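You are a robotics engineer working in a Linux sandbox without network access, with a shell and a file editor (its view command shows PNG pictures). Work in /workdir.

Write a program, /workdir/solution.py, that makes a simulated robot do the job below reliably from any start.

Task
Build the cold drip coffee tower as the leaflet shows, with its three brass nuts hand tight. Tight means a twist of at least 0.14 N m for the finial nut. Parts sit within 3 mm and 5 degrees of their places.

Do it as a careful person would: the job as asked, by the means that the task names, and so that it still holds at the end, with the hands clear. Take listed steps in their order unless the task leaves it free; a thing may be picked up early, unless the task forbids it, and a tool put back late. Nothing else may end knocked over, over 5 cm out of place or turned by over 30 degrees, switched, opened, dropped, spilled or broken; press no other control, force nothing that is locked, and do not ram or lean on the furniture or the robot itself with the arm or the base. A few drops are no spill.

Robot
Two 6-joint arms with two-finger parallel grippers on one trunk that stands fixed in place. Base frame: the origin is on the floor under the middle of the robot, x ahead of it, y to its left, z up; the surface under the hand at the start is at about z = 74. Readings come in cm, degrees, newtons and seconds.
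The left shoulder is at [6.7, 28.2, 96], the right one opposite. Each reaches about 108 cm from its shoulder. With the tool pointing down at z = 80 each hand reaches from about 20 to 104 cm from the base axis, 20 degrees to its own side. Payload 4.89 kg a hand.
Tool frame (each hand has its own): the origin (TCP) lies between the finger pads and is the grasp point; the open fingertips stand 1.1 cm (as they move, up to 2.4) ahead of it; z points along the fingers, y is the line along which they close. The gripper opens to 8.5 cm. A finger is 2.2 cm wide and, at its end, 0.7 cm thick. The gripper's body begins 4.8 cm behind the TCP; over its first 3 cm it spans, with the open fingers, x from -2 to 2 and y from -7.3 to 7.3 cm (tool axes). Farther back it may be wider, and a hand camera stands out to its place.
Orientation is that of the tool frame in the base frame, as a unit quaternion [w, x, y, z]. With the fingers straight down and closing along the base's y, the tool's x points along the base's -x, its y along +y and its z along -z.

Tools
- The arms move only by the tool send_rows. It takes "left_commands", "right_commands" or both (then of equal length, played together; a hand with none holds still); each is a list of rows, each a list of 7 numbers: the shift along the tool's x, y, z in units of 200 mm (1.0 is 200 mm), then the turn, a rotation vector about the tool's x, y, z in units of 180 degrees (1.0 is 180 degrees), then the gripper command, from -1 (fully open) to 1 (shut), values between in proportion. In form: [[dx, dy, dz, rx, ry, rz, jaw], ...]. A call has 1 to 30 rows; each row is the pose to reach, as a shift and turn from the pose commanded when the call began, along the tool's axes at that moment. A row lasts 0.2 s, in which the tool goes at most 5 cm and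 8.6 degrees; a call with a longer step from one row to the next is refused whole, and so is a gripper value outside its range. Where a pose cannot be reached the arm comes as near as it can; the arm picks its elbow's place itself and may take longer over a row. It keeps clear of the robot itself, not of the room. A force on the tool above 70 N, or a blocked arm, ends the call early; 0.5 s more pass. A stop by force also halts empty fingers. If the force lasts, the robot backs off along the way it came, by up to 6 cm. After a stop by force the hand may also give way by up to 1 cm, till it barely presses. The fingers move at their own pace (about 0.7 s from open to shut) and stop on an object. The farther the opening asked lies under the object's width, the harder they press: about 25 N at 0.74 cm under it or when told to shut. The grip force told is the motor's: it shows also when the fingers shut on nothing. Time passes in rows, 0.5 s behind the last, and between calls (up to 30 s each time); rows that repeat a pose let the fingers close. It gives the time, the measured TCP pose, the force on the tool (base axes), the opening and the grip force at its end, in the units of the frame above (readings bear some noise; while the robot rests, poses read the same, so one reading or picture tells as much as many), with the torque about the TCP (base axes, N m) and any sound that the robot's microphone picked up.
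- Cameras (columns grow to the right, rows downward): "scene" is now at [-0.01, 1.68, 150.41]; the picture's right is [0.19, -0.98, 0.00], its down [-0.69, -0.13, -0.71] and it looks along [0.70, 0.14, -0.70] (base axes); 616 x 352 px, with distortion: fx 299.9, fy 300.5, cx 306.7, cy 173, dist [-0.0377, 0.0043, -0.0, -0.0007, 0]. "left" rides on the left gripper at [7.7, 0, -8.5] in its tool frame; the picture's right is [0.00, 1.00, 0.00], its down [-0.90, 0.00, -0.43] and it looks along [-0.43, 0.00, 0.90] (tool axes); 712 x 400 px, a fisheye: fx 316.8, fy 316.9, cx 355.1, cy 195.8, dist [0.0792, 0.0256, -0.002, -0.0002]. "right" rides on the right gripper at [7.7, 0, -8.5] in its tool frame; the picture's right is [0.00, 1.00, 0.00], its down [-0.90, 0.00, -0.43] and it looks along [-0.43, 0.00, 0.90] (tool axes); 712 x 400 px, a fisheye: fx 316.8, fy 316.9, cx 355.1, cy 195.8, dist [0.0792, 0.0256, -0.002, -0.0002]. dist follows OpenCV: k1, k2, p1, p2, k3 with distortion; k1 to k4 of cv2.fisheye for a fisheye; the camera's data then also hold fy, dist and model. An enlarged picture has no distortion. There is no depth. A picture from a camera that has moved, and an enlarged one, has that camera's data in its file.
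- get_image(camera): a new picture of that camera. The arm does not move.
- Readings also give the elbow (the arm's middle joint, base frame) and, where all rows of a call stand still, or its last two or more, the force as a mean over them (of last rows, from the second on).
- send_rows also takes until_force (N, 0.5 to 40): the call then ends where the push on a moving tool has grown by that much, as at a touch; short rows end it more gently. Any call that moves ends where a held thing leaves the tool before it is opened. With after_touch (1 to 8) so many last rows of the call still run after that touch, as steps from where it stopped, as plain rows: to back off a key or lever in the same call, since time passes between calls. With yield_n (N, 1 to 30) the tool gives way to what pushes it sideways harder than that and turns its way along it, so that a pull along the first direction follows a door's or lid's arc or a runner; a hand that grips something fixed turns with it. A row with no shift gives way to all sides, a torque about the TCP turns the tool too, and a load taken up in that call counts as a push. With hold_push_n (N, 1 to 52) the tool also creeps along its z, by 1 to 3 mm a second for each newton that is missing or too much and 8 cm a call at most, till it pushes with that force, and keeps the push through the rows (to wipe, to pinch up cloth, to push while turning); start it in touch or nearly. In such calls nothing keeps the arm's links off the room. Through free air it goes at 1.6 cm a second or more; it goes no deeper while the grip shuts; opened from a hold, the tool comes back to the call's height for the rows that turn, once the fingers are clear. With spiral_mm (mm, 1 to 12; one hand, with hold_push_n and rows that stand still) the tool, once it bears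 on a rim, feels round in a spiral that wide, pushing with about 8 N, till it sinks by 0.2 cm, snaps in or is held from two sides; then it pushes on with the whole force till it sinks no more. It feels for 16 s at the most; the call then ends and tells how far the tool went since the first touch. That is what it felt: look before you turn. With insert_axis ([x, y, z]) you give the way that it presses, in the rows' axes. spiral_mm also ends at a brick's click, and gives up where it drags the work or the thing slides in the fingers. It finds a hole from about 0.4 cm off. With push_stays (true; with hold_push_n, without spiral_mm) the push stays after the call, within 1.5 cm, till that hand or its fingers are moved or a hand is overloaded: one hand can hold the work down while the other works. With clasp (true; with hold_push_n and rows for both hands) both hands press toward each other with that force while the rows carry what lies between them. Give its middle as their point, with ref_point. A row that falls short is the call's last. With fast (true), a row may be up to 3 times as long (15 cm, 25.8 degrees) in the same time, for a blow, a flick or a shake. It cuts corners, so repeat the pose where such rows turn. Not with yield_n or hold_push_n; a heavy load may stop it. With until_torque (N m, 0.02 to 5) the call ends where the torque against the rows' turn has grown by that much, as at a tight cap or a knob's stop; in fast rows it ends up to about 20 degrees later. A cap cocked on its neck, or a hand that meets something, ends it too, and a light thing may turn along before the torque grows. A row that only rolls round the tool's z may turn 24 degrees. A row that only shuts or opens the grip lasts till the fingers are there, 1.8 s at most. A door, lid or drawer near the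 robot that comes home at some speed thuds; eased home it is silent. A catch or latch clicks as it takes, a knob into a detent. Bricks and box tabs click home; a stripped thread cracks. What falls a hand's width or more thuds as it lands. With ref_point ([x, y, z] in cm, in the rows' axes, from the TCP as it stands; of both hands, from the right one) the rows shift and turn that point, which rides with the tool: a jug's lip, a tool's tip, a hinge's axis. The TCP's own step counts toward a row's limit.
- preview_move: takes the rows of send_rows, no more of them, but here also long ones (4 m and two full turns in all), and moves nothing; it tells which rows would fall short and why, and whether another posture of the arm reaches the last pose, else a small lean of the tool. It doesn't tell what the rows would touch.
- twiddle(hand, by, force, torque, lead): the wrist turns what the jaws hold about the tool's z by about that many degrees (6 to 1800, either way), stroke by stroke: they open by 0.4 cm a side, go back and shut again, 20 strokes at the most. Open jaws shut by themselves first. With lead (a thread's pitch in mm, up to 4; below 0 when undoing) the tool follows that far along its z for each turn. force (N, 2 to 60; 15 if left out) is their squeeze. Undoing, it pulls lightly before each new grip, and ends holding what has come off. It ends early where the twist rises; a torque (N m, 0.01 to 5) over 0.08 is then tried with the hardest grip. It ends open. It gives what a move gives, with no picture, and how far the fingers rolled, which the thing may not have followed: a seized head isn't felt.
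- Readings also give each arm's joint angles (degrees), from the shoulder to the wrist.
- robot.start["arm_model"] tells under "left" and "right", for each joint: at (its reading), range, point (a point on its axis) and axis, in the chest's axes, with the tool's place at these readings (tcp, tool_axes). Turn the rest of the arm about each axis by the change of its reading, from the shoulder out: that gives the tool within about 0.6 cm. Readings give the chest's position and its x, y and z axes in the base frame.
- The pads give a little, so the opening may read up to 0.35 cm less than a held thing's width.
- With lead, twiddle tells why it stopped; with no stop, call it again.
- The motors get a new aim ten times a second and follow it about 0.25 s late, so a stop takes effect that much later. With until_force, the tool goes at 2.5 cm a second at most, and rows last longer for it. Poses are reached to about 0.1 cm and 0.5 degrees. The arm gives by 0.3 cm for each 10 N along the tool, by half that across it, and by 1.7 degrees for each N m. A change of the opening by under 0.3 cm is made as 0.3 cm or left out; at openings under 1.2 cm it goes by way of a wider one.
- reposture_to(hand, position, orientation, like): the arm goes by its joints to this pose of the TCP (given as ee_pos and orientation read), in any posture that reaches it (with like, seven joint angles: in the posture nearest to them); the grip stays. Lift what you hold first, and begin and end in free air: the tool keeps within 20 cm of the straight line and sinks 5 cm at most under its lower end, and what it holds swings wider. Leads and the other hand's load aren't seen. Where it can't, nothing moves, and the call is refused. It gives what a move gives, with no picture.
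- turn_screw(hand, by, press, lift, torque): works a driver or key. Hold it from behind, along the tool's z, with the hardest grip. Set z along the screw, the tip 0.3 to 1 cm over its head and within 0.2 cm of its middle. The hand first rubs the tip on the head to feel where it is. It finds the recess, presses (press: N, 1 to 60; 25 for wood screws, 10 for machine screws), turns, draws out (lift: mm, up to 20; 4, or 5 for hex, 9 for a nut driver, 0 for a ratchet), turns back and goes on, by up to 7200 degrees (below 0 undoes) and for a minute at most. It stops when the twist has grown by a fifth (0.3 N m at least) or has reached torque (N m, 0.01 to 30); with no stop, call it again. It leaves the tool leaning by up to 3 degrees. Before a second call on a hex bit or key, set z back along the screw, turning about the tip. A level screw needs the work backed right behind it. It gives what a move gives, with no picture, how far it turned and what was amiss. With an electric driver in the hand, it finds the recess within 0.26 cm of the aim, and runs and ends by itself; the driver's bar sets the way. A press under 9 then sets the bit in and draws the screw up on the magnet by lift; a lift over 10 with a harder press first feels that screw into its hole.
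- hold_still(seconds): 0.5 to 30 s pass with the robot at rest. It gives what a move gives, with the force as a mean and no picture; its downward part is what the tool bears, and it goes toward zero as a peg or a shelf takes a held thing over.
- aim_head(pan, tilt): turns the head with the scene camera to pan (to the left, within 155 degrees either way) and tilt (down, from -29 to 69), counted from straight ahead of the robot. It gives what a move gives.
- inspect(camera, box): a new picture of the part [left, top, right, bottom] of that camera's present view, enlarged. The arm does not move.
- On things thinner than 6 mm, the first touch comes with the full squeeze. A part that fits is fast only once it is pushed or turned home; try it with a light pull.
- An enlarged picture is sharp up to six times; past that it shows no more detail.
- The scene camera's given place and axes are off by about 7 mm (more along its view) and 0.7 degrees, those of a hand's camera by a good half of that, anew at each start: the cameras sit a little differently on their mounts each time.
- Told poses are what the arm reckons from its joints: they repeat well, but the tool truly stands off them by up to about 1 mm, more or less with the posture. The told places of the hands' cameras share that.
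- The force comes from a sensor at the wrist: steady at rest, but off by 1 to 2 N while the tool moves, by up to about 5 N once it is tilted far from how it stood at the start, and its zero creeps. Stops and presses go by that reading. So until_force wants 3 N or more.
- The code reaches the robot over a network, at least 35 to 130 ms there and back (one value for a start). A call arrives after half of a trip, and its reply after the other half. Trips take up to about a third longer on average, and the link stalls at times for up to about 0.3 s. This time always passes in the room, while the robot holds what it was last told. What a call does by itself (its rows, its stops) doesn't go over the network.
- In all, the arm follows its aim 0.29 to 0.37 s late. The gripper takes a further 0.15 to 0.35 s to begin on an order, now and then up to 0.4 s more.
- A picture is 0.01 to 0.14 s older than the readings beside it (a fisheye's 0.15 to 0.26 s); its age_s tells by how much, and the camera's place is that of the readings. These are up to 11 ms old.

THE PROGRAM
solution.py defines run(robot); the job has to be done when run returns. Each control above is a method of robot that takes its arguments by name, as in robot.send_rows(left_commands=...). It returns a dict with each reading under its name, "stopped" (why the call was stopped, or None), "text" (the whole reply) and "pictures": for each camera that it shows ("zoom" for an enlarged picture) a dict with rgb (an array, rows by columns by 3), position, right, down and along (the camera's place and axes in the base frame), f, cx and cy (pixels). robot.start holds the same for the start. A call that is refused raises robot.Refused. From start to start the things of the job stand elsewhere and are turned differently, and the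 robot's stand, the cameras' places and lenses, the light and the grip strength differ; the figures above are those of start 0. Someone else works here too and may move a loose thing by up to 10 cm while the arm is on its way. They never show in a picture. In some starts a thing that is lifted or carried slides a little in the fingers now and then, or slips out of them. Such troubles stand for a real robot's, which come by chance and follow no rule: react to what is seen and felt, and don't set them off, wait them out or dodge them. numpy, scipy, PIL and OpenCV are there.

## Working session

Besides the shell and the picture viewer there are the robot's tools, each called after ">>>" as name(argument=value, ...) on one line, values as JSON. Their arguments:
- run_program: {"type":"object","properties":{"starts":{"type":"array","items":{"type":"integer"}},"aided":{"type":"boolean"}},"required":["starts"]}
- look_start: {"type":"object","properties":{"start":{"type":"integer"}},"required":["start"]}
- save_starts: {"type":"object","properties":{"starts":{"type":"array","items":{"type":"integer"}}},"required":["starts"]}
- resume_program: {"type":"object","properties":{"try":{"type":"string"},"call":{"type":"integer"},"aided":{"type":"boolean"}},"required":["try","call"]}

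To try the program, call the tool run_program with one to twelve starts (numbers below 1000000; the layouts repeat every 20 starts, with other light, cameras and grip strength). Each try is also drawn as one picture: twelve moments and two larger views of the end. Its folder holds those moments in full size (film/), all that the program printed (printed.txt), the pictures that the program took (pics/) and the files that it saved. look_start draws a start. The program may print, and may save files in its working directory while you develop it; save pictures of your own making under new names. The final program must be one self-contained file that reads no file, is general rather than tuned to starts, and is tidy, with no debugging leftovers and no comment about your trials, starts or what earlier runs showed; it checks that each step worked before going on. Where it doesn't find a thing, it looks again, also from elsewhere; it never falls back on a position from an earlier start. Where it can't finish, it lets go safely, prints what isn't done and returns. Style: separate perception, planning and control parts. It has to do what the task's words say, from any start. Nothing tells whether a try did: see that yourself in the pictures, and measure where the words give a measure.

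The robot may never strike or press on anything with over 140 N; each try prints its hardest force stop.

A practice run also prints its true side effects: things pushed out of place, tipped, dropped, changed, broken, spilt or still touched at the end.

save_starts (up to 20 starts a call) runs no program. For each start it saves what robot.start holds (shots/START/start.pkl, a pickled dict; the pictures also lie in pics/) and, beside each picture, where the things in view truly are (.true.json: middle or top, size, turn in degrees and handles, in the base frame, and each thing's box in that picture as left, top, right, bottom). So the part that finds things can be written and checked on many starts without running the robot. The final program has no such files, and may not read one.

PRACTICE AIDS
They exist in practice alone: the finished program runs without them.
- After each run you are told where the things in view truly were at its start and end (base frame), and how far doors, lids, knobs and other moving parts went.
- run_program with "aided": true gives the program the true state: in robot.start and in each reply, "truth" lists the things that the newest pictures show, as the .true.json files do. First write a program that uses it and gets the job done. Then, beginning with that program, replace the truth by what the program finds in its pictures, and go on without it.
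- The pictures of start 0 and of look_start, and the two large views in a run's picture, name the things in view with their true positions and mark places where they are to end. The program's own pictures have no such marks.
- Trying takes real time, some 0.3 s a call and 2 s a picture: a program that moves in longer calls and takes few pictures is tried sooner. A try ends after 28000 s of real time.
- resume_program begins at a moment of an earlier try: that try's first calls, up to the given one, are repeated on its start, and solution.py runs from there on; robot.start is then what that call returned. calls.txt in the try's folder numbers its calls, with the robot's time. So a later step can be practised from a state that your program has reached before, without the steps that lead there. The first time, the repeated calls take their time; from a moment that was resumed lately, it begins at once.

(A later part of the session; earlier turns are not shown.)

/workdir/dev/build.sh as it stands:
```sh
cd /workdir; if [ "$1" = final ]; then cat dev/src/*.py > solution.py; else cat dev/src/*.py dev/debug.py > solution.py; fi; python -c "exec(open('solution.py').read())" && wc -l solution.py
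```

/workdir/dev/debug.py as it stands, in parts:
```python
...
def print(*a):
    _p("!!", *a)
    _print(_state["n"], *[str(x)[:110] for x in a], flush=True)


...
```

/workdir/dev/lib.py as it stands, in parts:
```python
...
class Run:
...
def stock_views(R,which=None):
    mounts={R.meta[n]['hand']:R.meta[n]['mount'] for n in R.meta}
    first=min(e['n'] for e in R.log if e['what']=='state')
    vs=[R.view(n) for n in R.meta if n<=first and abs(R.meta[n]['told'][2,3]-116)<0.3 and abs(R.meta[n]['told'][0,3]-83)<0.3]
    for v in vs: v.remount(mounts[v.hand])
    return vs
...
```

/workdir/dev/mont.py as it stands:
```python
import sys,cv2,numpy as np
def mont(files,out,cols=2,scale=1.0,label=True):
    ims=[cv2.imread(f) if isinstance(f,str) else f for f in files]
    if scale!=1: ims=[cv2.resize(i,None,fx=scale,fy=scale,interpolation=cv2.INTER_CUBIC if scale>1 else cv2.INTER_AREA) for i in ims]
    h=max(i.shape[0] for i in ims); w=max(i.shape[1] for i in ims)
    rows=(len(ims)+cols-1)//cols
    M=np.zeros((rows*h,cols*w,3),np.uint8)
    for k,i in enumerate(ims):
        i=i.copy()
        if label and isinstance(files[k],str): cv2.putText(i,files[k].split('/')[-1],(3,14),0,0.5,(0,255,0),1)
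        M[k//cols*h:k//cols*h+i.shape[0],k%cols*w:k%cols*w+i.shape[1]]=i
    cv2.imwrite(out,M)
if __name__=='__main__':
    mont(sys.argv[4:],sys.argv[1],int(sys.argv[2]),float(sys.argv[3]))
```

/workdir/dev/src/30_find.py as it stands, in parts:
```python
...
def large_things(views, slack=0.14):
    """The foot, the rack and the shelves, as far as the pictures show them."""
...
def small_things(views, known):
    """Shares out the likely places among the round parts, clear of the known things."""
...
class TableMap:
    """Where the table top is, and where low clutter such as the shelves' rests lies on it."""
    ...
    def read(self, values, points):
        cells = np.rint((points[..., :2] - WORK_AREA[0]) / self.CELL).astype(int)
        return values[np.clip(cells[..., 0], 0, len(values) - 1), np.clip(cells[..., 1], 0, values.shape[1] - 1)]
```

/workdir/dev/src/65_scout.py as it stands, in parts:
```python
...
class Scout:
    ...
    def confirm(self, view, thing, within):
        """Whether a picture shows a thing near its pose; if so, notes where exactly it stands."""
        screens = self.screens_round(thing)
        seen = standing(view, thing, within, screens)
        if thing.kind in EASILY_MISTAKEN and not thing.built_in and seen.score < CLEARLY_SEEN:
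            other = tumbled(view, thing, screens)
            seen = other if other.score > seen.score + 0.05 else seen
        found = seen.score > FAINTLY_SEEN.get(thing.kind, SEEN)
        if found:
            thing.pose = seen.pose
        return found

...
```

```bash
cd /workdir; cat dev/src/30_find.py dev/src/35_measure.py
```

```text
LARGE_STOCK = ("foot", "full rack", "shelf", "shelf")
SMALL_STOCK = ("carafe", "funnel", "filter holder", "filter disc", "barrel", "spreader", "nut", "nut", "nut",
               "valve", "water glass", "lid")
REST_HEIGHT = 1.4
WORK_AREA = (np.array([52.0, -62.0]), np.array([124.0, 84.0]))
LEAST_SCORE = 0.13


def pose_grid(xs, ys, z=0.0):
    return (shifts(0, xs)[:, None] @ shifts(1, ys)) @ shift(z=z)


def in_batches(function, poses, size=4000):
    return np.concatenate([function(poses[k:k + size]) for k in range(0, len(poses), size)])


def summits(scores, width, least):
    """Where a map is highest within so many cells."""
    return (scores >= cv2.dilate(scores, np.ones((width, width)))) & (scores > least)


def alike(poses, pose, distance=1.8, angle=26):
    near = np.linalg.norm(place_of(poses) - place_of(pose), axis=-1) < distance
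    return near & ((poses[..., :3, :3] * pose[:3, :3]).sum((-2, -1)) > 1 + 2 * math.cos(math.radians(angle)))


def usual_rest(kind):
    """How a kind of thing stands over the table: a shelf lies on a rest."""
    return shift(z=REST_HEIGHT - 0.3 if kind == "shelf" else 0)


def rests_of(kind):
    """Every way in which a kind of thing may have come to rest on a flat top."""
    if kind == "shelf":
        return [usual_rest(kind), shift(z=0.2)]
    return [usual_rest(kind)] + [tilted(kind, tilt) for tilt in TUMBLED_TILTS.get(kind, ())]


def guesses(view, kind, rest, area):
    """The likeliest poses of a kind of thing that rests so in an area of the table, by one picture."""
    shape, overhead = SHAPES[kind], carry(inverse(rest), (45 + rest[2, 3]) * UP[None])[0]
    turned, large = Thing(kind, rest).shows_its_yaw, kind in LARGE_STOCK
    edges, faces = thinned(seen_edges(shape, overhead), 90 if turned else 48), seen_faces(shape, overhead, 20)
    grid = pose_grid(*(np.arange(low, high, 0.6 if large else 0.3) for low, high in zip(*area)), TABLE_Z)
    view = view.at_scale(5 if large else 10, np.r_[view.eye[:2], TABLE_Z])
    worth = sample(view.clear, view.pixels(place_of(grid) + rest[2, 3] * UP)) > 0.5
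    if turned and worth.any():
        colour, yaws = np.zeros(worth.shape, np.float32), np.arange(0, 360, 15 if kind in COLUMNS else 45)
        colours = in_batches(lambda poses: view.colour_match(faces, poses)[0],
                             combined(grid[worth], turns(2, yaws)) @ rest)
        colour[worth] = colours.reshape(-1, len(yaws)).max(1)
        worth &= cv2.dilate(summits(colour, 13, 0.25).astype(np.uint8), np.ones((11, 11))) > 0
    if not worth.any():
        return []
    notch = 360 if not turned else 5 if large else 3 if kind in COLUMNS else 10
    poses = combined(grid[worth], turns(2, np.arange(0, 360, notch))) @ rest
    scores = in_batches(lambda poses: view.match(edges, faces, poses)[0], poses)
    found = []
    while len(found) < (10 if turned else 6) and scores.max() > 0.07:
        best = poses[scores.argmax()]
        found.append(Thing(kind, best, scores.max()))
        scores[alike(poses, best)] = 0
    return found


def rating(view, kind, poses, count=160):
    """How well a kind of thing fits a picture at each of some near poses, and the share in view."""
    shape, eye = SHAPES[kind], carry(inverse(poses[len(poses) // 2]), view.eye[None])[0]
    return view.match(thinned(seen_edges(shape, eye), count), seen_faces(shape, eye, count // 4), poses)


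def showing(views, thing, screens):
    """The pictures that show enough of a thing."""
    points = carry(thing.pose, thinned(SHAPES[thing.kind].faces, 20)[:, :3])
    return [view for view in views if (view.shows(points) & ~hidden(points, view.eye, screens)).mean() > 0.4]


def weighed(views, guess, slack, reach=1.0):
    """The best pose within reach of a guess by pictures that show it, each allowed to be off by the slack."""
    offsets, width = either_way(reach, 0.14), 2 * round(slack / 0.14) + 1
    poses = guess.nudged(*lattice(offsets, offsets, either_way(4 * reach * guess.shows_its_yaw, 2)).T)
    scores, weights = np.zeros(len(poses)), 0.1
    for view in views:
        score, in_view = rating(view.at_scale(10, guess.middle), guess.kind, poses)
        slackened = cv2.dilate(score.reshape(len(offsets), len(offsets), -1), np.ones((width, width)))
        scores += in_view.mean() ** 2 * (0.8 * slackened.ravel() + 0.2 * score)
        weights += in_view.mean() ** 2
    return replace(guess, pose=poses[scores.argmax()], score=scores.max() / weights)


def may_lean(thing):
    """Whether a thing's tilt is in doubt, as that of a shelf on its rest is."""
    return thing.leans or 7 < tilt_of(thing.pose) % 90 < 83 or thing.kind == "shelf" and not thing.built_in


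def leaning(views, thing):
    """A thing with its height and tilt fitted too."""
    views = [view for view in views if view.shows(thing.outline()).mean() > 0.5]
    if thing.score < 0.1 or not views:
        return thing
    middle = shift(*thing.middle)

    def moved(values):
        return middle @ step(values) @ inverse(middle) @ thing.pose

    windows = np.array([0.9, 0.7, 0.5, 0.35, 0.25]) * min(1, radius_of(thing.kind) * height_of(thing.kind) / 12) ** 0.5
    values, _ = adjust(lambda values: [(view, SHAPES[thing.kind], moved(values), NO_SCREENS) for view in views],
                       [0.6, 0.6, 0.8, 6, 6, 3], windows / (1 + thing.leans))
    return weighed(views, replace(thing, pose=moved(values)), 0, 0)


def tipped(views, guess):
    """The pose near a guess, at any height and tipped any way, that fits the pictures best."""
    size = max(radius_of(guess.kind), height_of(guess.kind) / 2)
    pace, middle = 0.15 + 0.04 * size, shift(*guess.middle)
    x, y, z = lattice(*[either_way(4 * pace, pace)] * 2, pace * np.arange(-2, 9)).T
    tips = [turn(*tip) for angle in np.arange(1, 5) * min(10, 50 / size) for tip in ring(angle, 0, 12)]
    found, points = [], Thing(guess.kind, np.eye(4)).outline()
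    for tip in combined(np.array([np.eye(4)] + tips), turns(2, either_way(5 * guess.shows_its_yaw, 5))):
        poses = shifts(0, x) @ shifts(1, y) @ shifts(2, z) @ middle @ tip @ inverse(middle) @ guess.pose
        poses = poses[carry(poses, points)[..., 2].min(1) > TABLE_Z - pace]
        scores = sum(rating(view.at_scale(2 / pace, guess.middle), guess.kind, poses, 60)[0] for view in views)
        found.append(Thing(guess.kind, poses[scores.argmax()], scores.max() / len(views), leans=True))
    return best_first(leaning(views, thing) for thing in best_first(found)[:3])[0]


def look_alikes(rack):
    """The poses that a full rack is easily taken for: one seat along, or the other way round."""
    poses = combined(rack.pose[None], shifts(0, np.array([-5.2, 0, 5.2])), turns(2, np.array([0, 180])))
    return [replace(rack, pose=pose) for pose in poses]


def sightings(views, kind, rest, area=WORK_AREA, slack=0.14, screens=NO_SCREENS, allowed=lambda guess: True):
    """Every place in an area where a kind of thing may rest in this way; best first."""
    def judged(guess):
        some = showing(views, guess, screens)
        return leaning(some, weighed(some, guess, 0.5)) if may_lean(guess) else weighed(some, guess, slack)

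    kept = []
    for guess in best_first(guess for view in views for guess in guesses(view, kind, rest, area)):
        if len(kept) < 16 and not any(alike(guess.pose, other.pose) for other in kept) and allowed(guess):
            kept.append(guess)
    found = best_first(map(judged, kept))
    if kind == "full rack":
        found = best_first(judged(guess) for rack in found[:3] for guess in look_alikes(rack))
    return [thing for thing in found if thing.score > LEAST_SCORE and allowed(thing)]


def screens_of(things):
    """The triangles with which things hide what is behind them."""
    return np.concatenate([NO_SCREENS] + [carry(thing.pose, SHAPES[thing.kind].triangles) for thing in things])


def has_room(thing, known):
    """Whether a thing would be borne by something, and be clear of the known things."""
    under, points = place_of(thing.footing)[None], np.r_[thing.outline(), [thing.middle]]
    borne = under[0, 2] < TABLE_Z + 1.7 or any(other.gaps(under)[0] < 0.5 for other in known)
    return borne and all(min(other.gaps(points).min(), thing.gaps(other.middle[None])[0]) > -0.6 for other in known)


def is_propped(thing, known, table):
    """Whether a tipped thing is over the table and has something to lean on."""
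    points = thing.outline(300)
    gaps = [table.gaps(points).min()] + [other.gaps(points).min() for other in known]
    return points[:, 2].min() > TABLE_Z - 0.25 and min(gaps) < 0.5


def is_known(thing, known):
    """Whether a sighting is that of another thing."""
    return any(other.gaps(thing.middle[None])[0] < -0.3 for other in known)


def best_first(things):
    return sorted(things, key=lambda thing: -thing.score)


def overlap(first, second):
    """Whether two things would have to stand in one another."""
    return min(first.gaps(second.outline(), level=True).min(), second.gaps(first.outline(), level=True).min(),
               first.gaps(second.middle[None], level=True)[0]) < -0.8


def large_things(views, slack=0.14):
    """The foot, the rack and the shelves, as far as the pictures show them."""
    found = []
    for kind in dict.fromkeys(LARGE_STOCK):
        for thing in sightings(views, kind, usual_rest(kind), slack=slack):
            wanted = sum(other.kind == kind for other in found) < LARGE_STOCK.count(kind)
            if wanted and not any(overlap(thing, other) for other in found):
                found.append(thing)
    return found


def small_things(views, known):
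    """Shares out the likely places among the round parts, clear of the known things."""
    places, kinds = [], SMALL_STOCK
    for thing in best_first(thing for kind in set(kinds) for thing in sightings(views, kind, usual_rest(kind))):
        if not any(overlap(thing, other) for other in known):
            place = next((place for place in places if overlap(next(iter(place.values())), thing)), None)
            if place is None:
                places.append({thing.kind: thing})
            else:
                place.setdefault(thing.kind, thing)
    scores = np.array([[place[kind].score if kind in place else 0 for place in places] for kind in kinds])
    return [places[j][kinds[i]] for i, j in zip(*linear_sum_assignment(-scores)) if scores[i, j]]


def strayed(views, kind, known, table, area, perches):
    """Where in an area a thing that was moved or has fallen may be; best first.

    It may rest on the table, on a flat top or near one of some perches, and it may lean on something.
    """
    floors, screens, found = [(0.0, area)], screens_of(known), []
    for other in known:
        corners = other.outline()[:, :2]
        low, high = np.maximum(corners.min(0), area[0]), np.minimum(corners.max(0), area[1])
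        if other.kind in FLAT_TOPS and (low < high).all():
            floors.append((other.pose[2, 3] + FLAT_TOPS[other.kind] - TABLE_Z, (low, high)))
    for (height, floor), rest in itertools.product(floors, rests_of(kind)):
        found += sightings(views, kind, shift(z=height) @ rest, floor, screens=screens,
                           allowed=lambda guess: has_room(guess, known))
    for perch in perches:
        floor = perch[:2, 3] - 0.8 * radius_of(kind), perch[:2, 3] + 0.8 * radius_of(kind)
        found += sightings(views, kind, shift(z=perch[2, 3] - TABLE_Z), floor, screens=screens)
    found = [thing for thing in found if not is_known(thing, known) and showing(views, thing, screens)]
    for guess in best_first(found)[:4]:
        thing = tipped(showing(views, guess, screens), guess)
        if is_propped(thing, known, table) and not is_known(thing, known):
            found.append(replace(thing, score=0.87 * thing.score))
    return best_first(found)


def parts_of(thing):
    """The rack and the columns of a full rack; any other thing is its own only part."""
    if thing.kind != "full rack":
        return [thing]
    return [Thing("rack", thing.pose)] + [Thing(kind, thing.pose @ seat) for kind, seat in RACK_SEATS]


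class TableMap:
    """Where the table top is, and where low clutter such as the shelves' rests lies on it."""

    CELL = 0.4

    def __init__(self, views, things):
        self.points = place_of(pose_grid(*(np.arange(a, b, self.CELL) for a, b in zip(*WORK_AREA)), TABLE_Z))
        plain, wooden, other = sum(self.votes(view, things) for view in views)
        bare = cv2.morphologyEx((plain > wooden + other).astype(np.uint8), cv2.MORPH_OPEN, np.ones((5, 5)))
        _, labels, stats, _ = cv2.connectedComponentsWithStats(bare)
        wide = np.isin(labels, 1 + np.flatnonzero(stats[1:, cv2.CC_STAT_AREA] > 1500))
        self.top = cv2.fillConvexPoly(np.zeros_like(bare), cv2.convexHull(cv2.findNonZero(wide.astype(np.uint8))), 1)
        self.inside = self.distances(self.top == 0)
        self.clutter = cv2.morphologyEx(((wooden > plain) & (self.inside > 0.8)).astype(np.uint8),
                                        cv2.MORPH_OPEN, np.ones((2, 2))) > 0
        self.from_clutter = self.distances(self.clutter)

    def votes(self, view, things):
        open_view = view.clear.copy()
        for thing in things:
            hull = cv2.convexHull(view.pixels(thing.outline(300)).astype(np.int32))
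            cv2.fillConvexPoly(open_view, hull, 0)
            cv2.polylines(open_view, [hull], True, 0, round(view.scale_at(place_of(thing.pose))))
        pixels = view.pixels(self.points)
        light, red, blue = np.moveaxis(sample(view.tones, pixels), -1, 0)
        plain, wooden = (light > -0.7) & (np.abs(red) < 0.07) & (np.abs(blue) < 0.1), red - blue > 0.25
        return np.array([plain, wooden, ~plain & ~wooden]) * (sample(open_view, pixels) > 0.5).astype(int)

    def distances(self, cells):
        return np.minimum(cv2.distanceTransform((~cells).astype(np.uint8), cv2.DIST_L2, 5), 999) * self.CELL

    def add_clutter(self, thing):
        """Counts the place of a shelf as taken by the rest that it hid."""
        self.clutter |= thing.gaps(self.points, level=True) < -0.5
        self.from_clutter = self.distances(self.clutter)

    def revise(self, views, things, found):
        """Brings the clutter up to date round a thing that was found; a place is bare if one picture shows it so."""
        plain, wooden = (sum(self.votes(view, masked)[row] for view in views)
                         for row, masked in enumerate((things, things + [found])))
        self.clutter = (self.clutter | (wooden > 1)) & (plain == 0)
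        self.from_clutter = self.distances(self.clutter)

    def gaps(self, points):
        """How far points are from the clutter."""
        return np.hypot(self.read(self.from_clutter, points), np.maximum(points[..., 2] - TABLE_Z - REST_HEIGHT, 0))

    def read(self, values, points):
        cells = np.rint((points[..., :2] - WORK_AREA[0]) / self.CELL).astype(int)
        return values[np.clip(cells[..., 0], 0, len(values) - 1), np.clip(cells[..., 1], 0, values.shape[1] - 1)]


def edge_scores(view, kind, likely, poses, scale, screens=NO_SCREENS):
    """How well a kind of thing's edges fit a picture at some poses near a likely one."""
    back = inverse(likely)
    edges = seen_edges(SHAPES[kind], carry(back, view.eye[None])[0], carry(back, screens))
    edges = thinned(edges[view.shows(carry(likely, edges[:, :3]))], 240)
    if len(edges) < 10:
        return np.zeros(len(poses))
    small = view.at_scale(scale, place_of(likely))
    return in_batches(lambda some: small.edge_match(edges, some), poses)


def best_nudge(view, thing, screens, reach, pace, yaws):
    """The thing, shifted on the level and turned to where its edges fit best."""
    x, y, yaw = lattice(either_way(reach, pace), either_way(reach, pace), yaws if thing.shows_its_yaw else [0]).T
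    poses = thing.nudged(x, y, yaw)
    scores = edge_scores(view, thing.kind, thing.pose, poses, 1.5 / pace, screens)
    scores *= 1 - 0.15 * (x * x + y * y) / reach ** 2
    return replace(thing, pose=poses[scores.argmax()], score=scores.max())


def standing(view, thing, within, screens):
    """Where a thing that is expected within so many cm of its pose really stands."""
    seen, loose = thing, may_lean(thing)
    if within > 0.3:
        seen = best_nudge(view, seen, screens, within, 0.12, either_way(7.5, 1.5))
    seen = best_nudge(view, seen, screens, 0.25, 0.05, either_way(1.5, 0.5))
    middle = shift(*seen.middle)

    def moved(values):
        return middle @ step(values) @ inverse(middle) @ seen.pose

    spreads = [0.2, 0.2, *((0.2, 2, 2) if loose else (0.003, 0.003, 0.003)), 2 if thing.shows_its_yaw else 0.01]
    values, share = adjust(lambda values: [(view, SHAPES[thing.kind], moved(values), screens)],
                           spreads, (0.2, 0.12) * loose + (0.08, 0.05))
    return replace(thing, pose=moved(values), score=share)


def is_seated(thing, seat):
    """Whether a thing was seen level on its seat, as far as a picture can tell."""
    return apart(thing.pose, seat) < 0.6 and abs(thing.pose - seat)[2, 3] < 0.35 and tilt_of(thing.pose) < 2


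def tumbled(view, thing, screens):
    """How a small part that may have fallen any way up really rests near its pose."""
    rests = [yaw @ rest for rest in rests_of(thing.kind) for yaw in Thing(thing.kind, rest).yaws(15)]
    rough = [best_nudge(view, Thing(thing.kind, thing.footing @ rest), screens, 1.2, 0.08, [0]) for rest in rests]
    return best_first(standing(view, guess, 0.35, screens) for guess in best_first(rough)[:4])[0]


def in_the_fingers(view, kind, grip):
    """How a part really sits in the fingers; grip is its expected pose in the tool's frame.

    It may sit a little aside or turned, it may have slid down, and a shelf may hang askew.
    """
    pads = view.tool @ shift(z=1.2)
    hold = inverse(pads) @ view.tool @ grip
    x, y, tilt, sunk = lattice(either_way(0.25, 0.05), either_way(0.15, 0.05), either_way(4, 1),
                               np.arange(-0.1, 2.0, 0.05)).T
    poses = shifts(2, -sunk) @ pads @ shifts(0, x) @ shifts(1, y) @ turns(1, tilt) @ hold
    odds = 1.5 * (x * x + y * y) + 0.012 * tilt ** 2 + 0.08 * np.minimum(sunk / 0.2, 1) ** 2
    scores = edge_scores(view, kind, view.tool @ grip, poses, 30) * np.exp(-odds)

    def refined(best, spreads, windows):
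        slid = sunk[best] * (sunk[best] > 0.12)

        def moved(values):
            return shift(z=values[6] - slid) @ pads @ step(values[:6]) @ hold

        values, share = adjust(lambda values: [(view, SHAPES[kind], moved(values), NO_SCREENS)], spreads, windows,
                               [x[best], y[best], 0, 0, tilt[best], 0, slid - sunk[best]])
        return Thing(kind, moved(values), share)

    snug, loose = [0.08, 0.08, 0.01, 0.2, 0.8, 0.4, 0.05], [0.3, 0.1, 0.01, 2, 5, 2, 0.3]
    in_place = np.argmax(scores * (sunk < 0.12))
    others = [refined(scores.argmax(), snug, (0.08, 0.05))]
    if kind == "shelf":
        others += [refined(best, loose, (0.7, 0.5, 0.3, 0.2, 0.12, 0.08, 0.05)) for best in (in_place, scores.argmax())]
    plain, other = refined(in_place, snug, (0.08, 0.05)), best_first(others)[0]
    return other if other.score > plain.score + 0.06 else plain


def camera_mount(views, foot, windows):
    """How a hand's camera sits off its told place, from its views of the foot; and the foot."""
    def mount(values):
        return shift(*CAMERA_PLACE) @ step(values[:6]) @ shift(*-CAMERA_PLACE)

    def scene(values):
        for view in views:
            view.remount(mount(values))
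        return [(view, SHAPES["foot"], foot.pose @ step(values[6:]), NO_SCREENS) for view in views]

    values, share = adjust(scene, [0.4, 0.4, 0.4, 0.5, 0.5, 0.5, 1, 1, 0.03, 0.03, 0.03, 3], windows)
    return mount(values), Thing("foot", foot.pose @ step(values[6:]), share)
```

```bash
sleep 30; cd /workdir; cat /tmp/all.txt | cut -c1-220
```

```text
(no output)
```

```bash
cd /workdir; sed -i 's/other.score > seen.score + 0.05 else seen/other.score > seen.score + 0.08 else seen/' dev/src/65_scout.py; sleep 60; cat /tmp/all.txt | cut -c1-220
```

```text
0 20 park filter disc park nut Tl Tl [82. 18.]->[75. 11.] cara:l funn:l long:r long:r long:r15 shel:l filt:l15 filt:l15 barr:r spre:l stud:r stud:l stud:r15 shel:l20 tl nut:l15 tl nut:l15 tl nut:l15 valv:r15 wate:r15 lid
1 17 park filter disc Tl Tl [81.  7.]->[72.  1.] cara:l funn:l long:r long:r long:r shel:l filt:l filt:r15 barr:r spre:r stud:r stud:r stud:r shel:l tl nut:l15 tr nut:r15 tr nut:l15 valv:r wate:r30 lid:r15
2 17 Tl Tl [79.  8.]->[72.  6.] cara:l15 funn:l long:r long:r long:r15 shel:l filt:l filt:r15 barr:r spre:r stud:r stud:r stud:r15 shel:l tl nut:l15 tl nut:l15 tl nut:l30 valv:r15 wate:r30 lid:r15
3 14 Tl Tl [82. -0.]->[73. -1.] cara:l funn:l long:r long:r long:r shel:l filt:l filt:l15 barr:r spre:r stud:r stud:r stud:r15 shel:l tl nut:l15 NUT:l-38 tl nut:l15 NUT:l-38 tr nut:l15 valv:r wate:r30 lid:r15
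4 18 park nut Tl15 Tl Tl15 [80. 23.]->[68. 15.] cara:l funn:l long:r long:r long:r shel:l filt:l filt:r15 barr:l15 spre:l stud:l stud:r stud:r15 shel:l tl nut:l-15 tl nut:r15 tl nut:r30 valv:l wate:l30 lid:r15
5 19 park nut Tr15 Tr15 Tr15 [85.  9.]->[72.  8.] cara:l funn:l long:r long:r long:r shel:l filt:l filt:l-15 barr:r spre:r stud:r stud:r stud:r15 shel:l tl nut:l15 tl nut:r15 tl nut:l15 valv:r15 wate:r15 lid:r15
6 18 park valve Tl Tl Tl [88.  5.]->[76.  5.] cara:l funn:l long:r long:r long:r15 shel:l filt:l filt:r30 barr:r spre:r stud:r stud:r stud:r15 shel:l tl nut:l15 tl nut:l15 tr nut:r15 valv:r15 WATER:l-45 wate:r15 lid:r15
7 18 park nut Tl Tl [82. 16.]->[74. 12.] cara:l15 funn:l long:r long:r15 long:r15 shel:l filt:l filt:r15 barr:l spre:r15 stud:r stud:r15 stud:l15 shel:l tl nut:l15 tl nut:r15 tl nut:r30 VALVE:r-38 valv:r15 wate:l15 lid:l
8 23 park nut park nut Tr Tr Tr Tr [87.  4.]->[74. -8.] cara:l funn:l long:r long:r long:r shel:l filt:l filt:r15 barr:r STUDD:r STUDD:r STUDD:r WATER:r30 SPREA:r-45 spre:l15 stud:r stud:r stud:r shel:l tr nut:r15 tr nut
9 18 park filter disc park lid Tl Tl Tl [86. 19.]->[74. 11.] cara:l funn:l15 long:r long:r long:r15 shel:l filt:l filt:r15 barr:r15 spre:l stud:r stud:r15 stud:l15 shel:l tl nut:l15 tl nut:l15 tl nut:r15 valv:r15 WATER:l
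10 26 park nut park nut park water glass Tl15 Tl15 Tl15 Tr Tr [101.   3.]->[77.  1.] cara:l funn:l long:r long:r long:r shel:l filt:l filt:r15 STUDD:r STUDD:r STUDD:r BARRE:r-52 barr:r spre:r stud:r stud:r stud:r15 shel:
11 15 Tl [77. 14.]->[75. 10.] cara:l funn:l long:r long:r long:r15 shel:l filt:l filt:l15 barr:r15 spre:r15 stud:r stud:r15 stud:l15 shel:l tl nut:l15 tl nut:r15 tl nut:r30 valv:r15 wate:r30 lid:r30
12 18 park barrel Tl Tl [83. 11.]->[74.  9.] cara:l funn:l long:r long:r long:r15 shel:l filt:l filt:r15 barr:r spre:l stud:r stud:r stud:r15 shel:l tl nut:l15 tl nut:r15 tl nut:l15 valv:r15 WATER:l-52 wate:r15 lid:r15
13 20 park filter disc Tl Tl [80. 24.]->[72. 20.] cara:l funn:l long:r long:l long:l15 shel:l filt:l filt:l15 barr:r30 spre:r15 stud:l15 stud:r15 stud:l30 shel:l tl nut:r15 tl nut:l15 tl nut:l15 VALVE:l-45 valv:l-15 wate
14 20 park barrel park nut Tl Tl [77. 20.]->[69. 15.] cara:l funn:l long:r long:r long:l15 shel:l filt:l filt:r15 barr:r spre:r stud:r stud:l stud:r15 shel:l tl nut:l15 tl nut:r15 tl nut:r15 valv:l30 wate:r15 lid:l30
15 18 park nut park valve Tl Tl Tl [86. 20.]->[75.  9.] cara:l funn:l long:r long:r15 long:r15 shel:l filt:l filt:r15 barr:r30 spre:l stud:r stud:r15 stud:r30 shel:l tl nut:l15 tl nut:r15 tl nut:r30 valv:r15 wate:l30 LID
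16 16 park filter disc Tl [77. 15.]->[74. 11.] cara:l funn:l long:r long:r long:r15 shel:l filt:l filt:r15 barr:r spre:r15 stud:r stud:r15 stud:r15 shel:l tl nut:l15 tl nut:l15 tl nut:r30 valv:r30 WATER:r-45 wate:r15 lid
17 16 Tl Tl Tl [82.  3.]->[72. -0.] cara:l funn:l long:r long:r long:r shel:l filt:l filt:r15 barr:r30 spre:r stud:r stud:r stud:r shel:l tr nut:r15 tl nut:l15 tl nut:l15 valv:r WATER:r-45 wate:r lid:r15
18 18 park nut park valve Tr Tr [81.  3.]->[74. -4.] cara:l funn:l long:r long:r long:r shel:l filt:l filt:r-15 barr:r30 spre:r15 stud:r stud:r stud:r shel:l tl nut:l15 tr nut:l15 tr nut:l15 valv:r WATER:r-38 wate:r lid:
19 19 park nut park nut park nut Tr15 Tr15 Tr15 Tl [90.  9.]->[72.  3.] cara:l funn:l long:r long:r long:r shel:l filt:l filt:r15 barr:r spre:r stud:r stud:r stud:r shel:l tl nut:l15 tr nut:r15 tl nut:l-15 valv:r15 wate:
```

```bash
cd /workdir; bash dev/build.sh; rm -f /tmp/mc_states_*.pkl /tmp/mc_fail_*; export OMP_NUM_THREADS=1 OPENBLAS_NUM_THREADS=1; (nice -n 19 timeout 2400 python dev/mc.py 11 10 0 1 2 3 4 5 6 7 8 9 10 11 12 13 14 15 16 17 18 19 > /tmp/mcA.txt 2>&1 &)
```

```text
2576 solution.py
```

>>> run_program(starts=[55,56,58,59,60,61,62,63,64,65])

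```text
start 55: the simulator could not run this start; take another

start 56: the program ran to its end; ended at 1928 s after 633 calls; force stops 0; side effects: none; picture: runs/038_start56/film.png
truly, at the start (base frame, cm): tower foot middle [78.2, 14.4, 75.7], turned -96.0 degrees; long column middle [85.3, -17.7, 82.2], turned -86.0 degrees; studded column middle [79.3, -18.1, 81.2], turned -86.0 degrees; long column middle [85.7, -22.9, 82.2], turned -86.0 degrees; studded column middle [79.7, -23.3, 81.2], turned -86.0 degrees; long column middle [86.0, -28.1, 82.2], turned -86.0 degrees; studded column middle [80.0, -28.5, 81.2], turned -86.0 degrees; tower shelf middle [70.0, 36.8, 76.0], turned 180.0 degrees; tower shelf middle [93.6, 34.3, 76.0], turned -81.0 degrees; carafe middle [87.6, 60.1, 78.0], turned -109.0 degrees; carafe funnel middle [91.1, 48.3, 75.0], turned -57.0 degrees; filter holder middle [74.2, 58.4, 75.5], turned 137.0 degrees; filter disc middle [64.5, 8.0, 75.1], turned -96.0 degrees; amber grounds barrel middle [68.9, -32.9, 76.9], turned 76.0 degrees; drip spreader middle [76.2, -9.1, 74.8], turned 158.0 degrees; drip valve middle [100.8, -16.5, 75.7], turned 87.0 degrees
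truly, at the end (base frame, cm): tower foot middle [75.1, 11.8, 75.7], turned -97.0 degrees; long column middle [71.8, 17.7, 83.2], turned -98.0 degrees; studded column middle [71.8, 17.7, 95.2], turned -97.0 degrees; long column middle [80.4, 11.2, 83.2], turned -98.0 degrees; studded column middle [80.3, 11.2, 95.2], turned -97.0 degrees; long column middle [70.4, 7.0, 83.2], turned 83.0 degrees; studded column middle [70.4, 7.1, 95.2], turned 86.0 degrees; tower shelf middle [75.7, 11.8, 99.6], turned -98.0 degrees; tower shelf middle [75.7, 11.8, 88.4], turned -97.0 degrees; carafe middle [74.2, 12.0, 80.0], turned -147.0 degrees; carafe funnel middle [74.1, 12.0, 84.1], turned -85.0 degrees; filter holder middle [74.2, 12.0, 89.0], turned 110.0 degrees; filter disc middle [74.2, 12.0, 90.5], turned -93.0 degrees; amber grounds barrel middle [74.2, 12.1, 92.7], turned 111.0 degrees; drip spreader middle [74.2, 12.1, 95.7], turned -153.0 degrees; drip valve middle [74.2, 12.0, 100.5], turned 129.0 degrees
228 Setback: the spreader slipped out of the fingers
633 The tower stands, with its three nuts tight.

start 58: the simulator could not run this start; take another

start 59: the simulator could not run this start; take another

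start 60: the simulator could not run this start; take another

start 61: the simulator could not run this start; take another

start 62: the program ran to its end; ended at 1722 s after 585 calls; force stops 0; side effects: none; picture: runs/038_start62/film.png
truly, at the start (base frame, cm): tower foot middle [80.5, 8.4, 75.7], turned -80.0 degrees; long column middle [90.4, -26.6, 82.2], turned -59.0 degrees; studded column middle [85.3, -29.8, 81.2], turned -59.0 degrees; long column middle [93.1, -31.1, 82.2], turned -59.0 degrees; studded column middle [88.0, -34.2, 81.2], turned -59.0 degrees; long column middle [95.8, -35.5, 82.2], turned -59.0 degrees; studded column middle [90.7, -38.6, 81.2], turned -59.0 degrees; tower shelf middle [75.2, 29.6, 76.0], turned -91.0 degrees; tower shelf middle [92.3, 28.6, 76.0], turned -109.0 degrees; carafe middle [98.1, 43.3, 78.0], turned -86.0 degrees; carafe funnel middle [83.9, 48.1, 75.0], turned 169.0 degrees; filter holder middle [66.1, 47.8, 75.5], turned -121.0 degrees; filter disc middle [74.0, -10.8, 75.1], turned -87.0 degrees; amber grounds barrel middle [86.8, -6.9, 76.9], turned -107.0 degrees; drip spreader middle [63.7, -13.8, 74.8], turned -24.0 degrees; drip valve middle [66.3, -5.0, 75.7], turned -44.0 degrees
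truly, at the end (base frame, cm): tower foot middle [73.6, 6.0, 75.7], turned -105.0 degrees; long column middle [68.3, 1.9, 83.2], turned 75.0 degrees; studded column middle [78.7, 4.7, 95.2], turned -102.0 degrees; long column middle [71.0, 12.3, 83.2], turned 75.0 degrees; studded column middle [71.1, 12.3, 95.2], turned 75.0 degrees; long column middle [78.7, 4.7, 83.2], turned -103.0 degrees; studded column middle [68.3, 1.9, 95.2], turned 77.0 degrees; tower shelf middle [74.2, 5.9, 88.4], turned -105.0 degrees; tower shelf middle [74.2, 5.9, 99.6], turned -105.0 degrees; carafe middle [72.7, 6.3, 80.0], turned -121.0 degrees; carafe funnel middle [72.6, 6.3, 84.1], turned 145.0 degrees; filter holder middle [72.7, 6.3, 89.0], turned -157.0 degrees; filter disc middle [72.6, 6.3, 90.5], turned -72.0 degrees; amber grounds barrel middle [72.7, 6.3, 92.7], turned -91.0 degrees; drip spreader middle [72.7, 6.3, 95.7], turned -9.0 degrees; drip valve middle [72.7, 6.3, 100.5], turned -31.0 degrees
585 The tower stands, with its three nuts tight.

start 63: the simulator could not run this start; take another

start 64: the simulator could not run this start; take another

start 65: the program ran to its end; ended at 1903 s after 628 calls; force stops 0; side effects: none; picture: runs/038_start65/film.png
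truly, at the start (base frame, cm): tower foot middle [85.5, 10.2, 75.7], turned -1.0 degrees; long column middle [81.8, -20.6, 82.2], turned -103.0 degrees; studded column middle [75.9, -19.2, 81.2], turned -103.0 degrees; long column middle [80.6, -25.6, 82.2], turned -103.0 degrees; studded column middle [74.7, -24.3, 81.2], turned -103.0 degrees; long column middle [79.4, -30.7, 82.2], turned -103.0 degrees; studded column middle [73.5, -29.3, 81.2], turned -103.0 degrees; tower shelf middle [75.6, 38.8, 76.0], turned -3.0 degrees; tower shelf middle [93.8, 37.5, 75.9], turned 178.0 degrees; carafe middle [79.7, 52.9, 78.0], turned 66.0 degrees; carafe funnel middle [61.8, 46.4, 75.0], turned 7.0 degrees; filter holder middle [60.9, 35.7, 75.5], turned 7.0 degrees; filter disc middle [70.3, 27.6, 75.1], turned 85.0 degrees; amber grounds barrel middle [92.7, -15.3, 76.9], turned -158.0 degrees; drip spreader middle [66.2, -23.5, 74.8], turned 0.0 degrees; drip valve middle [69.8, -2.4, 75.7], turned 180.0 degrees
truly, at the end (base frame, cm): tower foot middle [74.6, 11.2, 75.7], turned -2.0 degrees; long column middle [69.1, 7.3, 83.2], turned 176.0 degrees; studded column middle [69.1, 7.3, 95.2], turned 176.0 degrees; long column middle [79.9, 6.9, 83.2], turned 177.0 degrees; studded column middle [79.9, 6.9, 95.2], turned 175.0 degrees; long column middle [74.8, 16.5, 83.2], turned -2.0 degrees; studded column middle [74.8, 16.5, 95.2], turned -2.0 degrees; tower shelf middle [74.7, 11.8, 88.4], turned -2.0 degrees; tower shelf middle [74.6, 11.8, 99.6], turned -2.0 degrees; carafe middle [74.6, 10.2, 80.0], turned 34.0 degrees; carafe funnel middle [74.7, 10.2, 84.1], turned -25.0 degrees; filter holder middle [74.6, 10.3, 89.0], turned -35.0 degrees; filter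 disc middle [74.6, 10.3, 90.5], turned 63.0 degrees; amber grounds barrel middle [74.6, 10.3, 92.7], turned -130.0 degrees; drip spreader middle [74.5, 10.4, 95.7], turned 27.0 degrees; drip valve middle [74.6, 10.3, 100.5], turned 177.0 degrees
72 Setback: the fingers didn't get hold of the foot
628 The tower stands, with its three nuts tight.
```

```bash
cd /workdir; ls runs | tail -12; for s in 55 58 59 60 61 63 64; do echo "== $s"; ls runs/038_start$s 2>/dev/null | head; tail -2 runs/038_start$s/calls.txt 2>/dev/null | cut -c1-200; done; free -m; df -h /workdir /tmp; ps aux --sort=-rss | head -5 | cut -c1-200; cut -d' ' -f1 /tmp/mcA.txt | sort | uniq -c; grep -v ^ok /tmp/mcA.txt | cut -c1-160
```

```text
037_start54
037_start70
038_start55
038_start56
038_start58
038_start59
038_start60
038_start61
038_start62
038_start63
038_start64
038_start65
== 55
pics
printed.txt
solution.py
== 58
pics
printed.txt
solution.py
== 59
pics
printed.txt
solution.py
== 60
pics
printed.txt
solution.py
== 61
pics
printed.txt
solution.py
== 63
pics
printed.txt
solution.py
== 64
pics
printed.txt
solution.py
               total        used        free      shared  buff/cache   available
Mem:            3984         383        3503          13         330        3601
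Swap:              0           0           0
Filesystem      Size  Used Avail Use% Mounted on
/dev/vda        252G  6.4G   75G   8% /
/dev/vda        252G  6.4G   75G   8% /
USER       PID %CPU %MEM    VSZ   RSS TTY      STAT START   TIME COMMAND
root         1  0.5  0.3  68420 15520 ?        S<Ll Dec27   4:22 /process_api --firecracker-init --addr 0.0.0.0:2024 --max-ws-buffer-size 32768 --block-local-connections --log-vsock-port 5002 --contro
agent     6557  0.0  0.1   7112  4172 ?        R    04:39   0:00 ps aux --sort=-rss
agent     6521  0.0  0.0   6108  3372 ?        S    04:39   0:00 bash /dev/fd/3
      9 FAIL
    185 ok
FAIL 0_14_2213 drop nut  [67.1 12.8 75.3] gap 0.1 foot t=6 nut:l15 nut:l15
FAIL 0_14_5985 drop nut lying [67.3 15.3 75.1] gap 0.0 foot t=10 nut:l15 nut:l15
FAIL 3_10_6551 drop studded column lying [ 77.  -11.9  75. ] gap 0.5 foot t=2 stud:r stud:r
FAIL 8_21_6278 drop nut lying [83.9 -3.7 75.1] gap 0.0 foot t=3
FAIL 9_16_4125 drop nut lying [71.3  2.  75.1] gap 0.1 foot t=1
FAIL 13_20_9354 drop lid lying [86.2 16.1 75.5] gap 3.9 foot t=1
FAIL 15_19_855 drop lid lying [88.5 -7.8 75.5] gap 1.6 rack t=1
FAIL 15_10_7000 drop studded column lying [75.2 -2.7 75. ] gap 0.3 valve t=5 stud:r stud:r15
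FAIL 18_7_5231 drop filter disc lying [ 87.7 -10.3  75.2] gap 4.6 foot t=6
```

```bash
cd /workdir; for s in 55 58 59 60 61 63 64; do echo "== $s"; ls -la --time-style=full-iso runs/038_start$s | cut -c30-; ls runs/038_start$s/pics | wc -l; cat runs/038_start$s/printed.txt | tail -5; done; ls -la --time-style=full-iso runs/038_start56 runs/038_start62 runs/038_start65 | cut -c30-; dmesg 2>/dev/null | tail
```

```text
== 55

4096 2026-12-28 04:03:00.675625526 +0000 .
4096 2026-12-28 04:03:17.687626339 +0000 ..
4096 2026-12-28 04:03:24.455626663 +0000 .link
4096 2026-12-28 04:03:24.444546541 +0000 pics
   0 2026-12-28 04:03:00.588632553 +0000 printed.txt
2968 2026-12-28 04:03:00.248130236 +0000 solution.py
18
== 58

4096 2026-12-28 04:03:16.867626300 +0000 .
4096 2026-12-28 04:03:17.687626339 +0000 ..
4096 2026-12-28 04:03:41.443627475 +0000 .link
4096 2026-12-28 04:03:41.434158988 +0000 pics
   0 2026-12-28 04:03:16.761381742 +0000 printed.txt
2968 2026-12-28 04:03:16.422703788 +0000 solution.py
18
== 59

4096 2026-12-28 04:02:59.515625470 +0000 .
4096 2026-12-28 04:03:17.687626339 +0000 ..
4096 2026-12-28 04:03:21.559626524 +0000 .link
4096 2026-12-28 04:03:21.546617013 +0000 pics
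   0 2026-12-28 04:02:59.501944964 +0000 printed.txt
2968 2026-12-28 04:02:59.183387739 +0000 solution.py
18
== 60

4096 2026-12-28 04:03:01.083625545 +0000 .
4096 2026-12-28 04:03:17.687626339 +0000 ..
4096 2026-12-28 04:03:24.415626661 +0000 .link
4096 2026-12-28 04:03:24.401311237 +0000 pics
   0 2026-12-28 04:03:01.056678641 +0000 printed.txt
2968 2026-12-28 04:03:00.646743100 +0000 solution.py
18
== 61

4096 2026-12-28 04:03:02.047625591 +0000 .
4096 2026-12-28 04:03:17.687626339 +0000 ..
4096 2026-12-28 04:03:25.027626690 +0000 .link
4096 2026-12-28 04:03:24.996828624 +0000 pics
   0 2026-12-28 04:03:01.882892622 +0000 printed.txt
2968 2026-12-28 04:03:01.548938804 +0000 solution.py
18
== 63

4096 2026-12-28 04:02:42.767624670 +0000 .
4096 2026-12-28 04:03:17.687626339 +0000 ..
4096 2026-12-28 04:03:07.199625838 +0000 .link
4096 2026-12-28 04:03:07.196794740 +0000 pics
   0 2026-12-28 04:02:42.750046442 +0000 printed.txt
2968 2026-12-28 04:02:42.420852941 +0000 solution.py
18
== 64

4096 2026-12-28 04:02:43.007624681 +0000 .
4096 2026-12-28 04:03:17.687626339 +0000 ..
4096 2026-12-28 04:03:07.176509390 +0000 .link
4096 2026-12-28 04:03:07.175161588 +0000 pics
   0 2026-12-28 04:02:42.943624678 +0000 printed.txt
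2968 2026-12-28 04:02:42.592564367 +0000 solution.py
18


 4096 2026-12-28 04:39:07.823729129 +0000 .
 4096 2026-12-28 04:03:17.687626339 +0000 ..
13884 1970-01-01 00:00:00.000000000 +0000 calls.txt
28598 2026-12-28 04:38:30.107727326 +0000 debug.txt
 4096 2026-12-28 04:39:07.671729122 +0000 film
34890 1970-01-01 00:00:00.000000000 +0000 film.png
08983 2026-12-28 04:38:30.112568256 +0000 log.pkl
12288 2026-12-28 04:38:27.751727213 +0000 pics
  102 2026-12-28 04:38:30.107727326 +0000 printed.txt
22968 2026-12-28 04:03:17.697988848 +0000 solution.py



 4096 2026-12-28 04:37:17.623723861 +0000 .
 4096 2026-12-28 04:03:17.687626339 +0000 ..
12790 1970-01-01 00:00:00.000000000 +0000 calls.txt
27116 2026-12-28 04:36:43.499722229 +0000 debug.txt
 4096 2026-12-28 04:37:17.555723858 +0000 film
76371 1970-01-01 00:00:00.000000000 +0000 film.png
91684 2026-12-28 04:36:43.506408721 +0000 log.pkl
 4096 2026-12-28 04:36:41.327722126 +0000 pics
   49 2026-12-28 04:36:43.499722229 +0000 printed.txt
22968 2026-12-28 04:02:42.164970300 +0000 solution.py



 4096 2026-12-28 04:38:44.351728007 +0000 .
 4096 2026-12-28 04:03:17.687626339 +0000 ..
13774 1970-01-01 00:00:00.000000000 +0000 calls.txt
28377 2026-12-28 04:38:08.387726288 +0000 debug.txt
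 4096 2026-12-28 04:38:44.283728004 +0000 film
34547 1970-01-01 00:00:00.000000000 +0000 film.png
08159 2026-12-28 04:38:08.393480392 +0000 log.pkl
12288 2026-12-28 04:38:06.687726206 +0000 pics
  101 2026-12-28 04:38:08.387726288 +0000 printed.txt
22968 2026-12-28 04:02:42.684309034 +0000 solution.py
```

```bash
cd /workdir; cat > /tmp/mem.py <<'E'
exec(open('/workdir/dev/lib.py').read())
import resource
def rss(): return resource.getrusage(resource.RUSAGE_SELF).ru_maxrss/1024
R=Run(38,56); print('loaded',rss())
vs=stock_views(R); print(len(vs),vs[0].size,'views',rss())
t=time.process_time(); large=large_things(vs,slack=0.9); print('large',rss(),time.process_time()-t)
tm=TableMap(vs,large); print('table',rss())
things=large_things(vs); things+=small_things(vs,things); print('small',rss(),time.process_time()-t)
E
OMP_NUM_THREADS=1 python /tmp/mem.py; python dev/summ.py runs/038_start56 runs/038_start62 runs/038_start65 | cut -c1-220; grep -c leant runs/038_start{56,62,65}/debug.txt; cat dev/debug.py | head -80
```

```text
loaded 100.015625
6 (712, 712) views 165.5546875
large 468.8125 8.353374377
table 469.859375
small 485.80859375 26.304987637000004
038_start56 stock min 0.3 | P:disc r15 | tow s#76foo(1.02;0.71) s#76foo(0.66;0.70) s#76foo(1.92;0.35) s#76foo(1.21;0.04) | cara l | funn l | long r | long r15 | long r15 | shel l | hold l | disc r15 | barr r h#214(-0.1,-

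038_start62 stock min 0.27 | tow s#58foo(0.66;0.71) s#58foo(1.63;0.56) s#58foo(1.43;0.11) | tow s#69foo(0.81;0.58) s#69foo(1.37;0.20) s#69foo(1.60;0.11) | cara l15 | funn l | long r | long r h#127(0.0,0.1,1.0;0.86) | lon

038_start65 stock min 0.35 | P:nut l15 | tow !!the fingers didn't get hold of the foot!! | tow s#96foo(0.92;0.70) s#96foo(1.97;0.25) s#96foo(0.32;0.12) | tow s#105foo(0.65;0.67) s#105foo(0.86;0.67) s#105foo(1.94;0.29) s#

runs/038_start56/debug.txt:0
runs/038_start62/debug.txt:0
runs/038_start65/debug.txt:0


# ---- development hooks
import pickle as _pk, time as _time, traceback as _tb, base64 as _b64, zlib as _zl
np.set_printoptions(suppress=True, precision=2, linewidth=200)
_LOG = []
_state = {"n": 0, "t": 0, "t0": _time.process_time()}
_print = print
_sv = step_values
_RESUME = None


def _p(*a):
    with open("debug.txt", "a") as f: _print(*a, file=f)


def print(*a):
    _p("!!", *a)
    _print(_state["n"], *[str(x)[:110] for x in a], flush=True)


def _wrap(owner, name, after=None, before=None):
    inner = getattr(owner, name) if not isinstance(owner, dict) else owner[name]

    def outer(*a, **k):
        if before: before(*a, **k)
        r = inner(*a, **k)
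        if after: after(r, *a, **k)
        return r
    if isinstance(owner, dict): owner[name] = outer
    else: setattr(owner, name, outer)


class _Spy:
    def __init__(s, robot):
        s.r, s.start, s.Refused = robot, robot.start, robot.Refused

    def __getattr__(s, name):
        def call(**k):
            r = getattr(s.r, name)(**k)
            _state["n"] += 1
            if r.get("truth"): _state["truth"] = r["truth"]
            _state["t"] = r.get("time_s", _state.get("t"))
            if r.get("stopped") and "as was asked" not in r["stopped"]: _p("   STOP", _state["n"], name, r["stopped"])
            extra = [l for l in r["text"].split("\n") if not l.startswith(("left_", "right_", "time_s", "chest", "head pan", "stopped", "truth", "left joints", "right joints"))]
            if extra and name != "inspect": _p("   TEXT", _state["n"], " | ".join(extra)[:330])
            return r
        return call


def _zoomed(view, hand, box):
    view.n = _state["n"]
    _LOG.append(dict(what="view", n=view.n, hand=hand.name, tool=view.tool, width=hand.width, mount=hand.mount,
                     told=view.told, truth=_state.pop("truth", None)))


def _things(me=None):
    return [(t.kind, t.pose, t.built_in, t is me) for t in _state["b"].room.things]


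def _stood(r, view, thing, within, screens=()):
    if _state.get("tumbling"): return
    d = _sv(r.pose @ inverse(thing.pose))
    _LOG.append(dict(what="standing", n=view.n, kind=thing.kind, prior=thing.pose, pose=r.pose, score=r.score, within=within,
                     built=thing.built_in, things=_things(thing)))
    _p(f"   see#{view.n} {thing.kind}{'*' * thing.built_in} at {place_of(r.pose)} moved {place_of(r.pose - thing.pose)} rot {d[3:]} score {r.score:.2f}")


def _tumbled(r, view, thing, screens):
    _state["tumbling"] = False
    _LOG.append(dict(what="tumbled", n=view.n, kind=thing.kind, prior=thing.pose, pose=r.pose, score=r.score, things=_things(thing)))
    _p(f"   tumbled#{view.n} at {r.middle} tilt {tilt_of(r.pose):.0f} score {r.score:.2f}")


def _held(r, view, kind, grip):
    d = _sv(inverse(view.tool) @ r.pose @ inverse(grip))
    _LOG.append(dict(what="held", n=view.n, kind=kind, prior=view.tool @ grip, pose=r.pose, score=r.score))
    _p(f"   held#{view.n} {kind} slip {d} score {r.score:.2f}")
```

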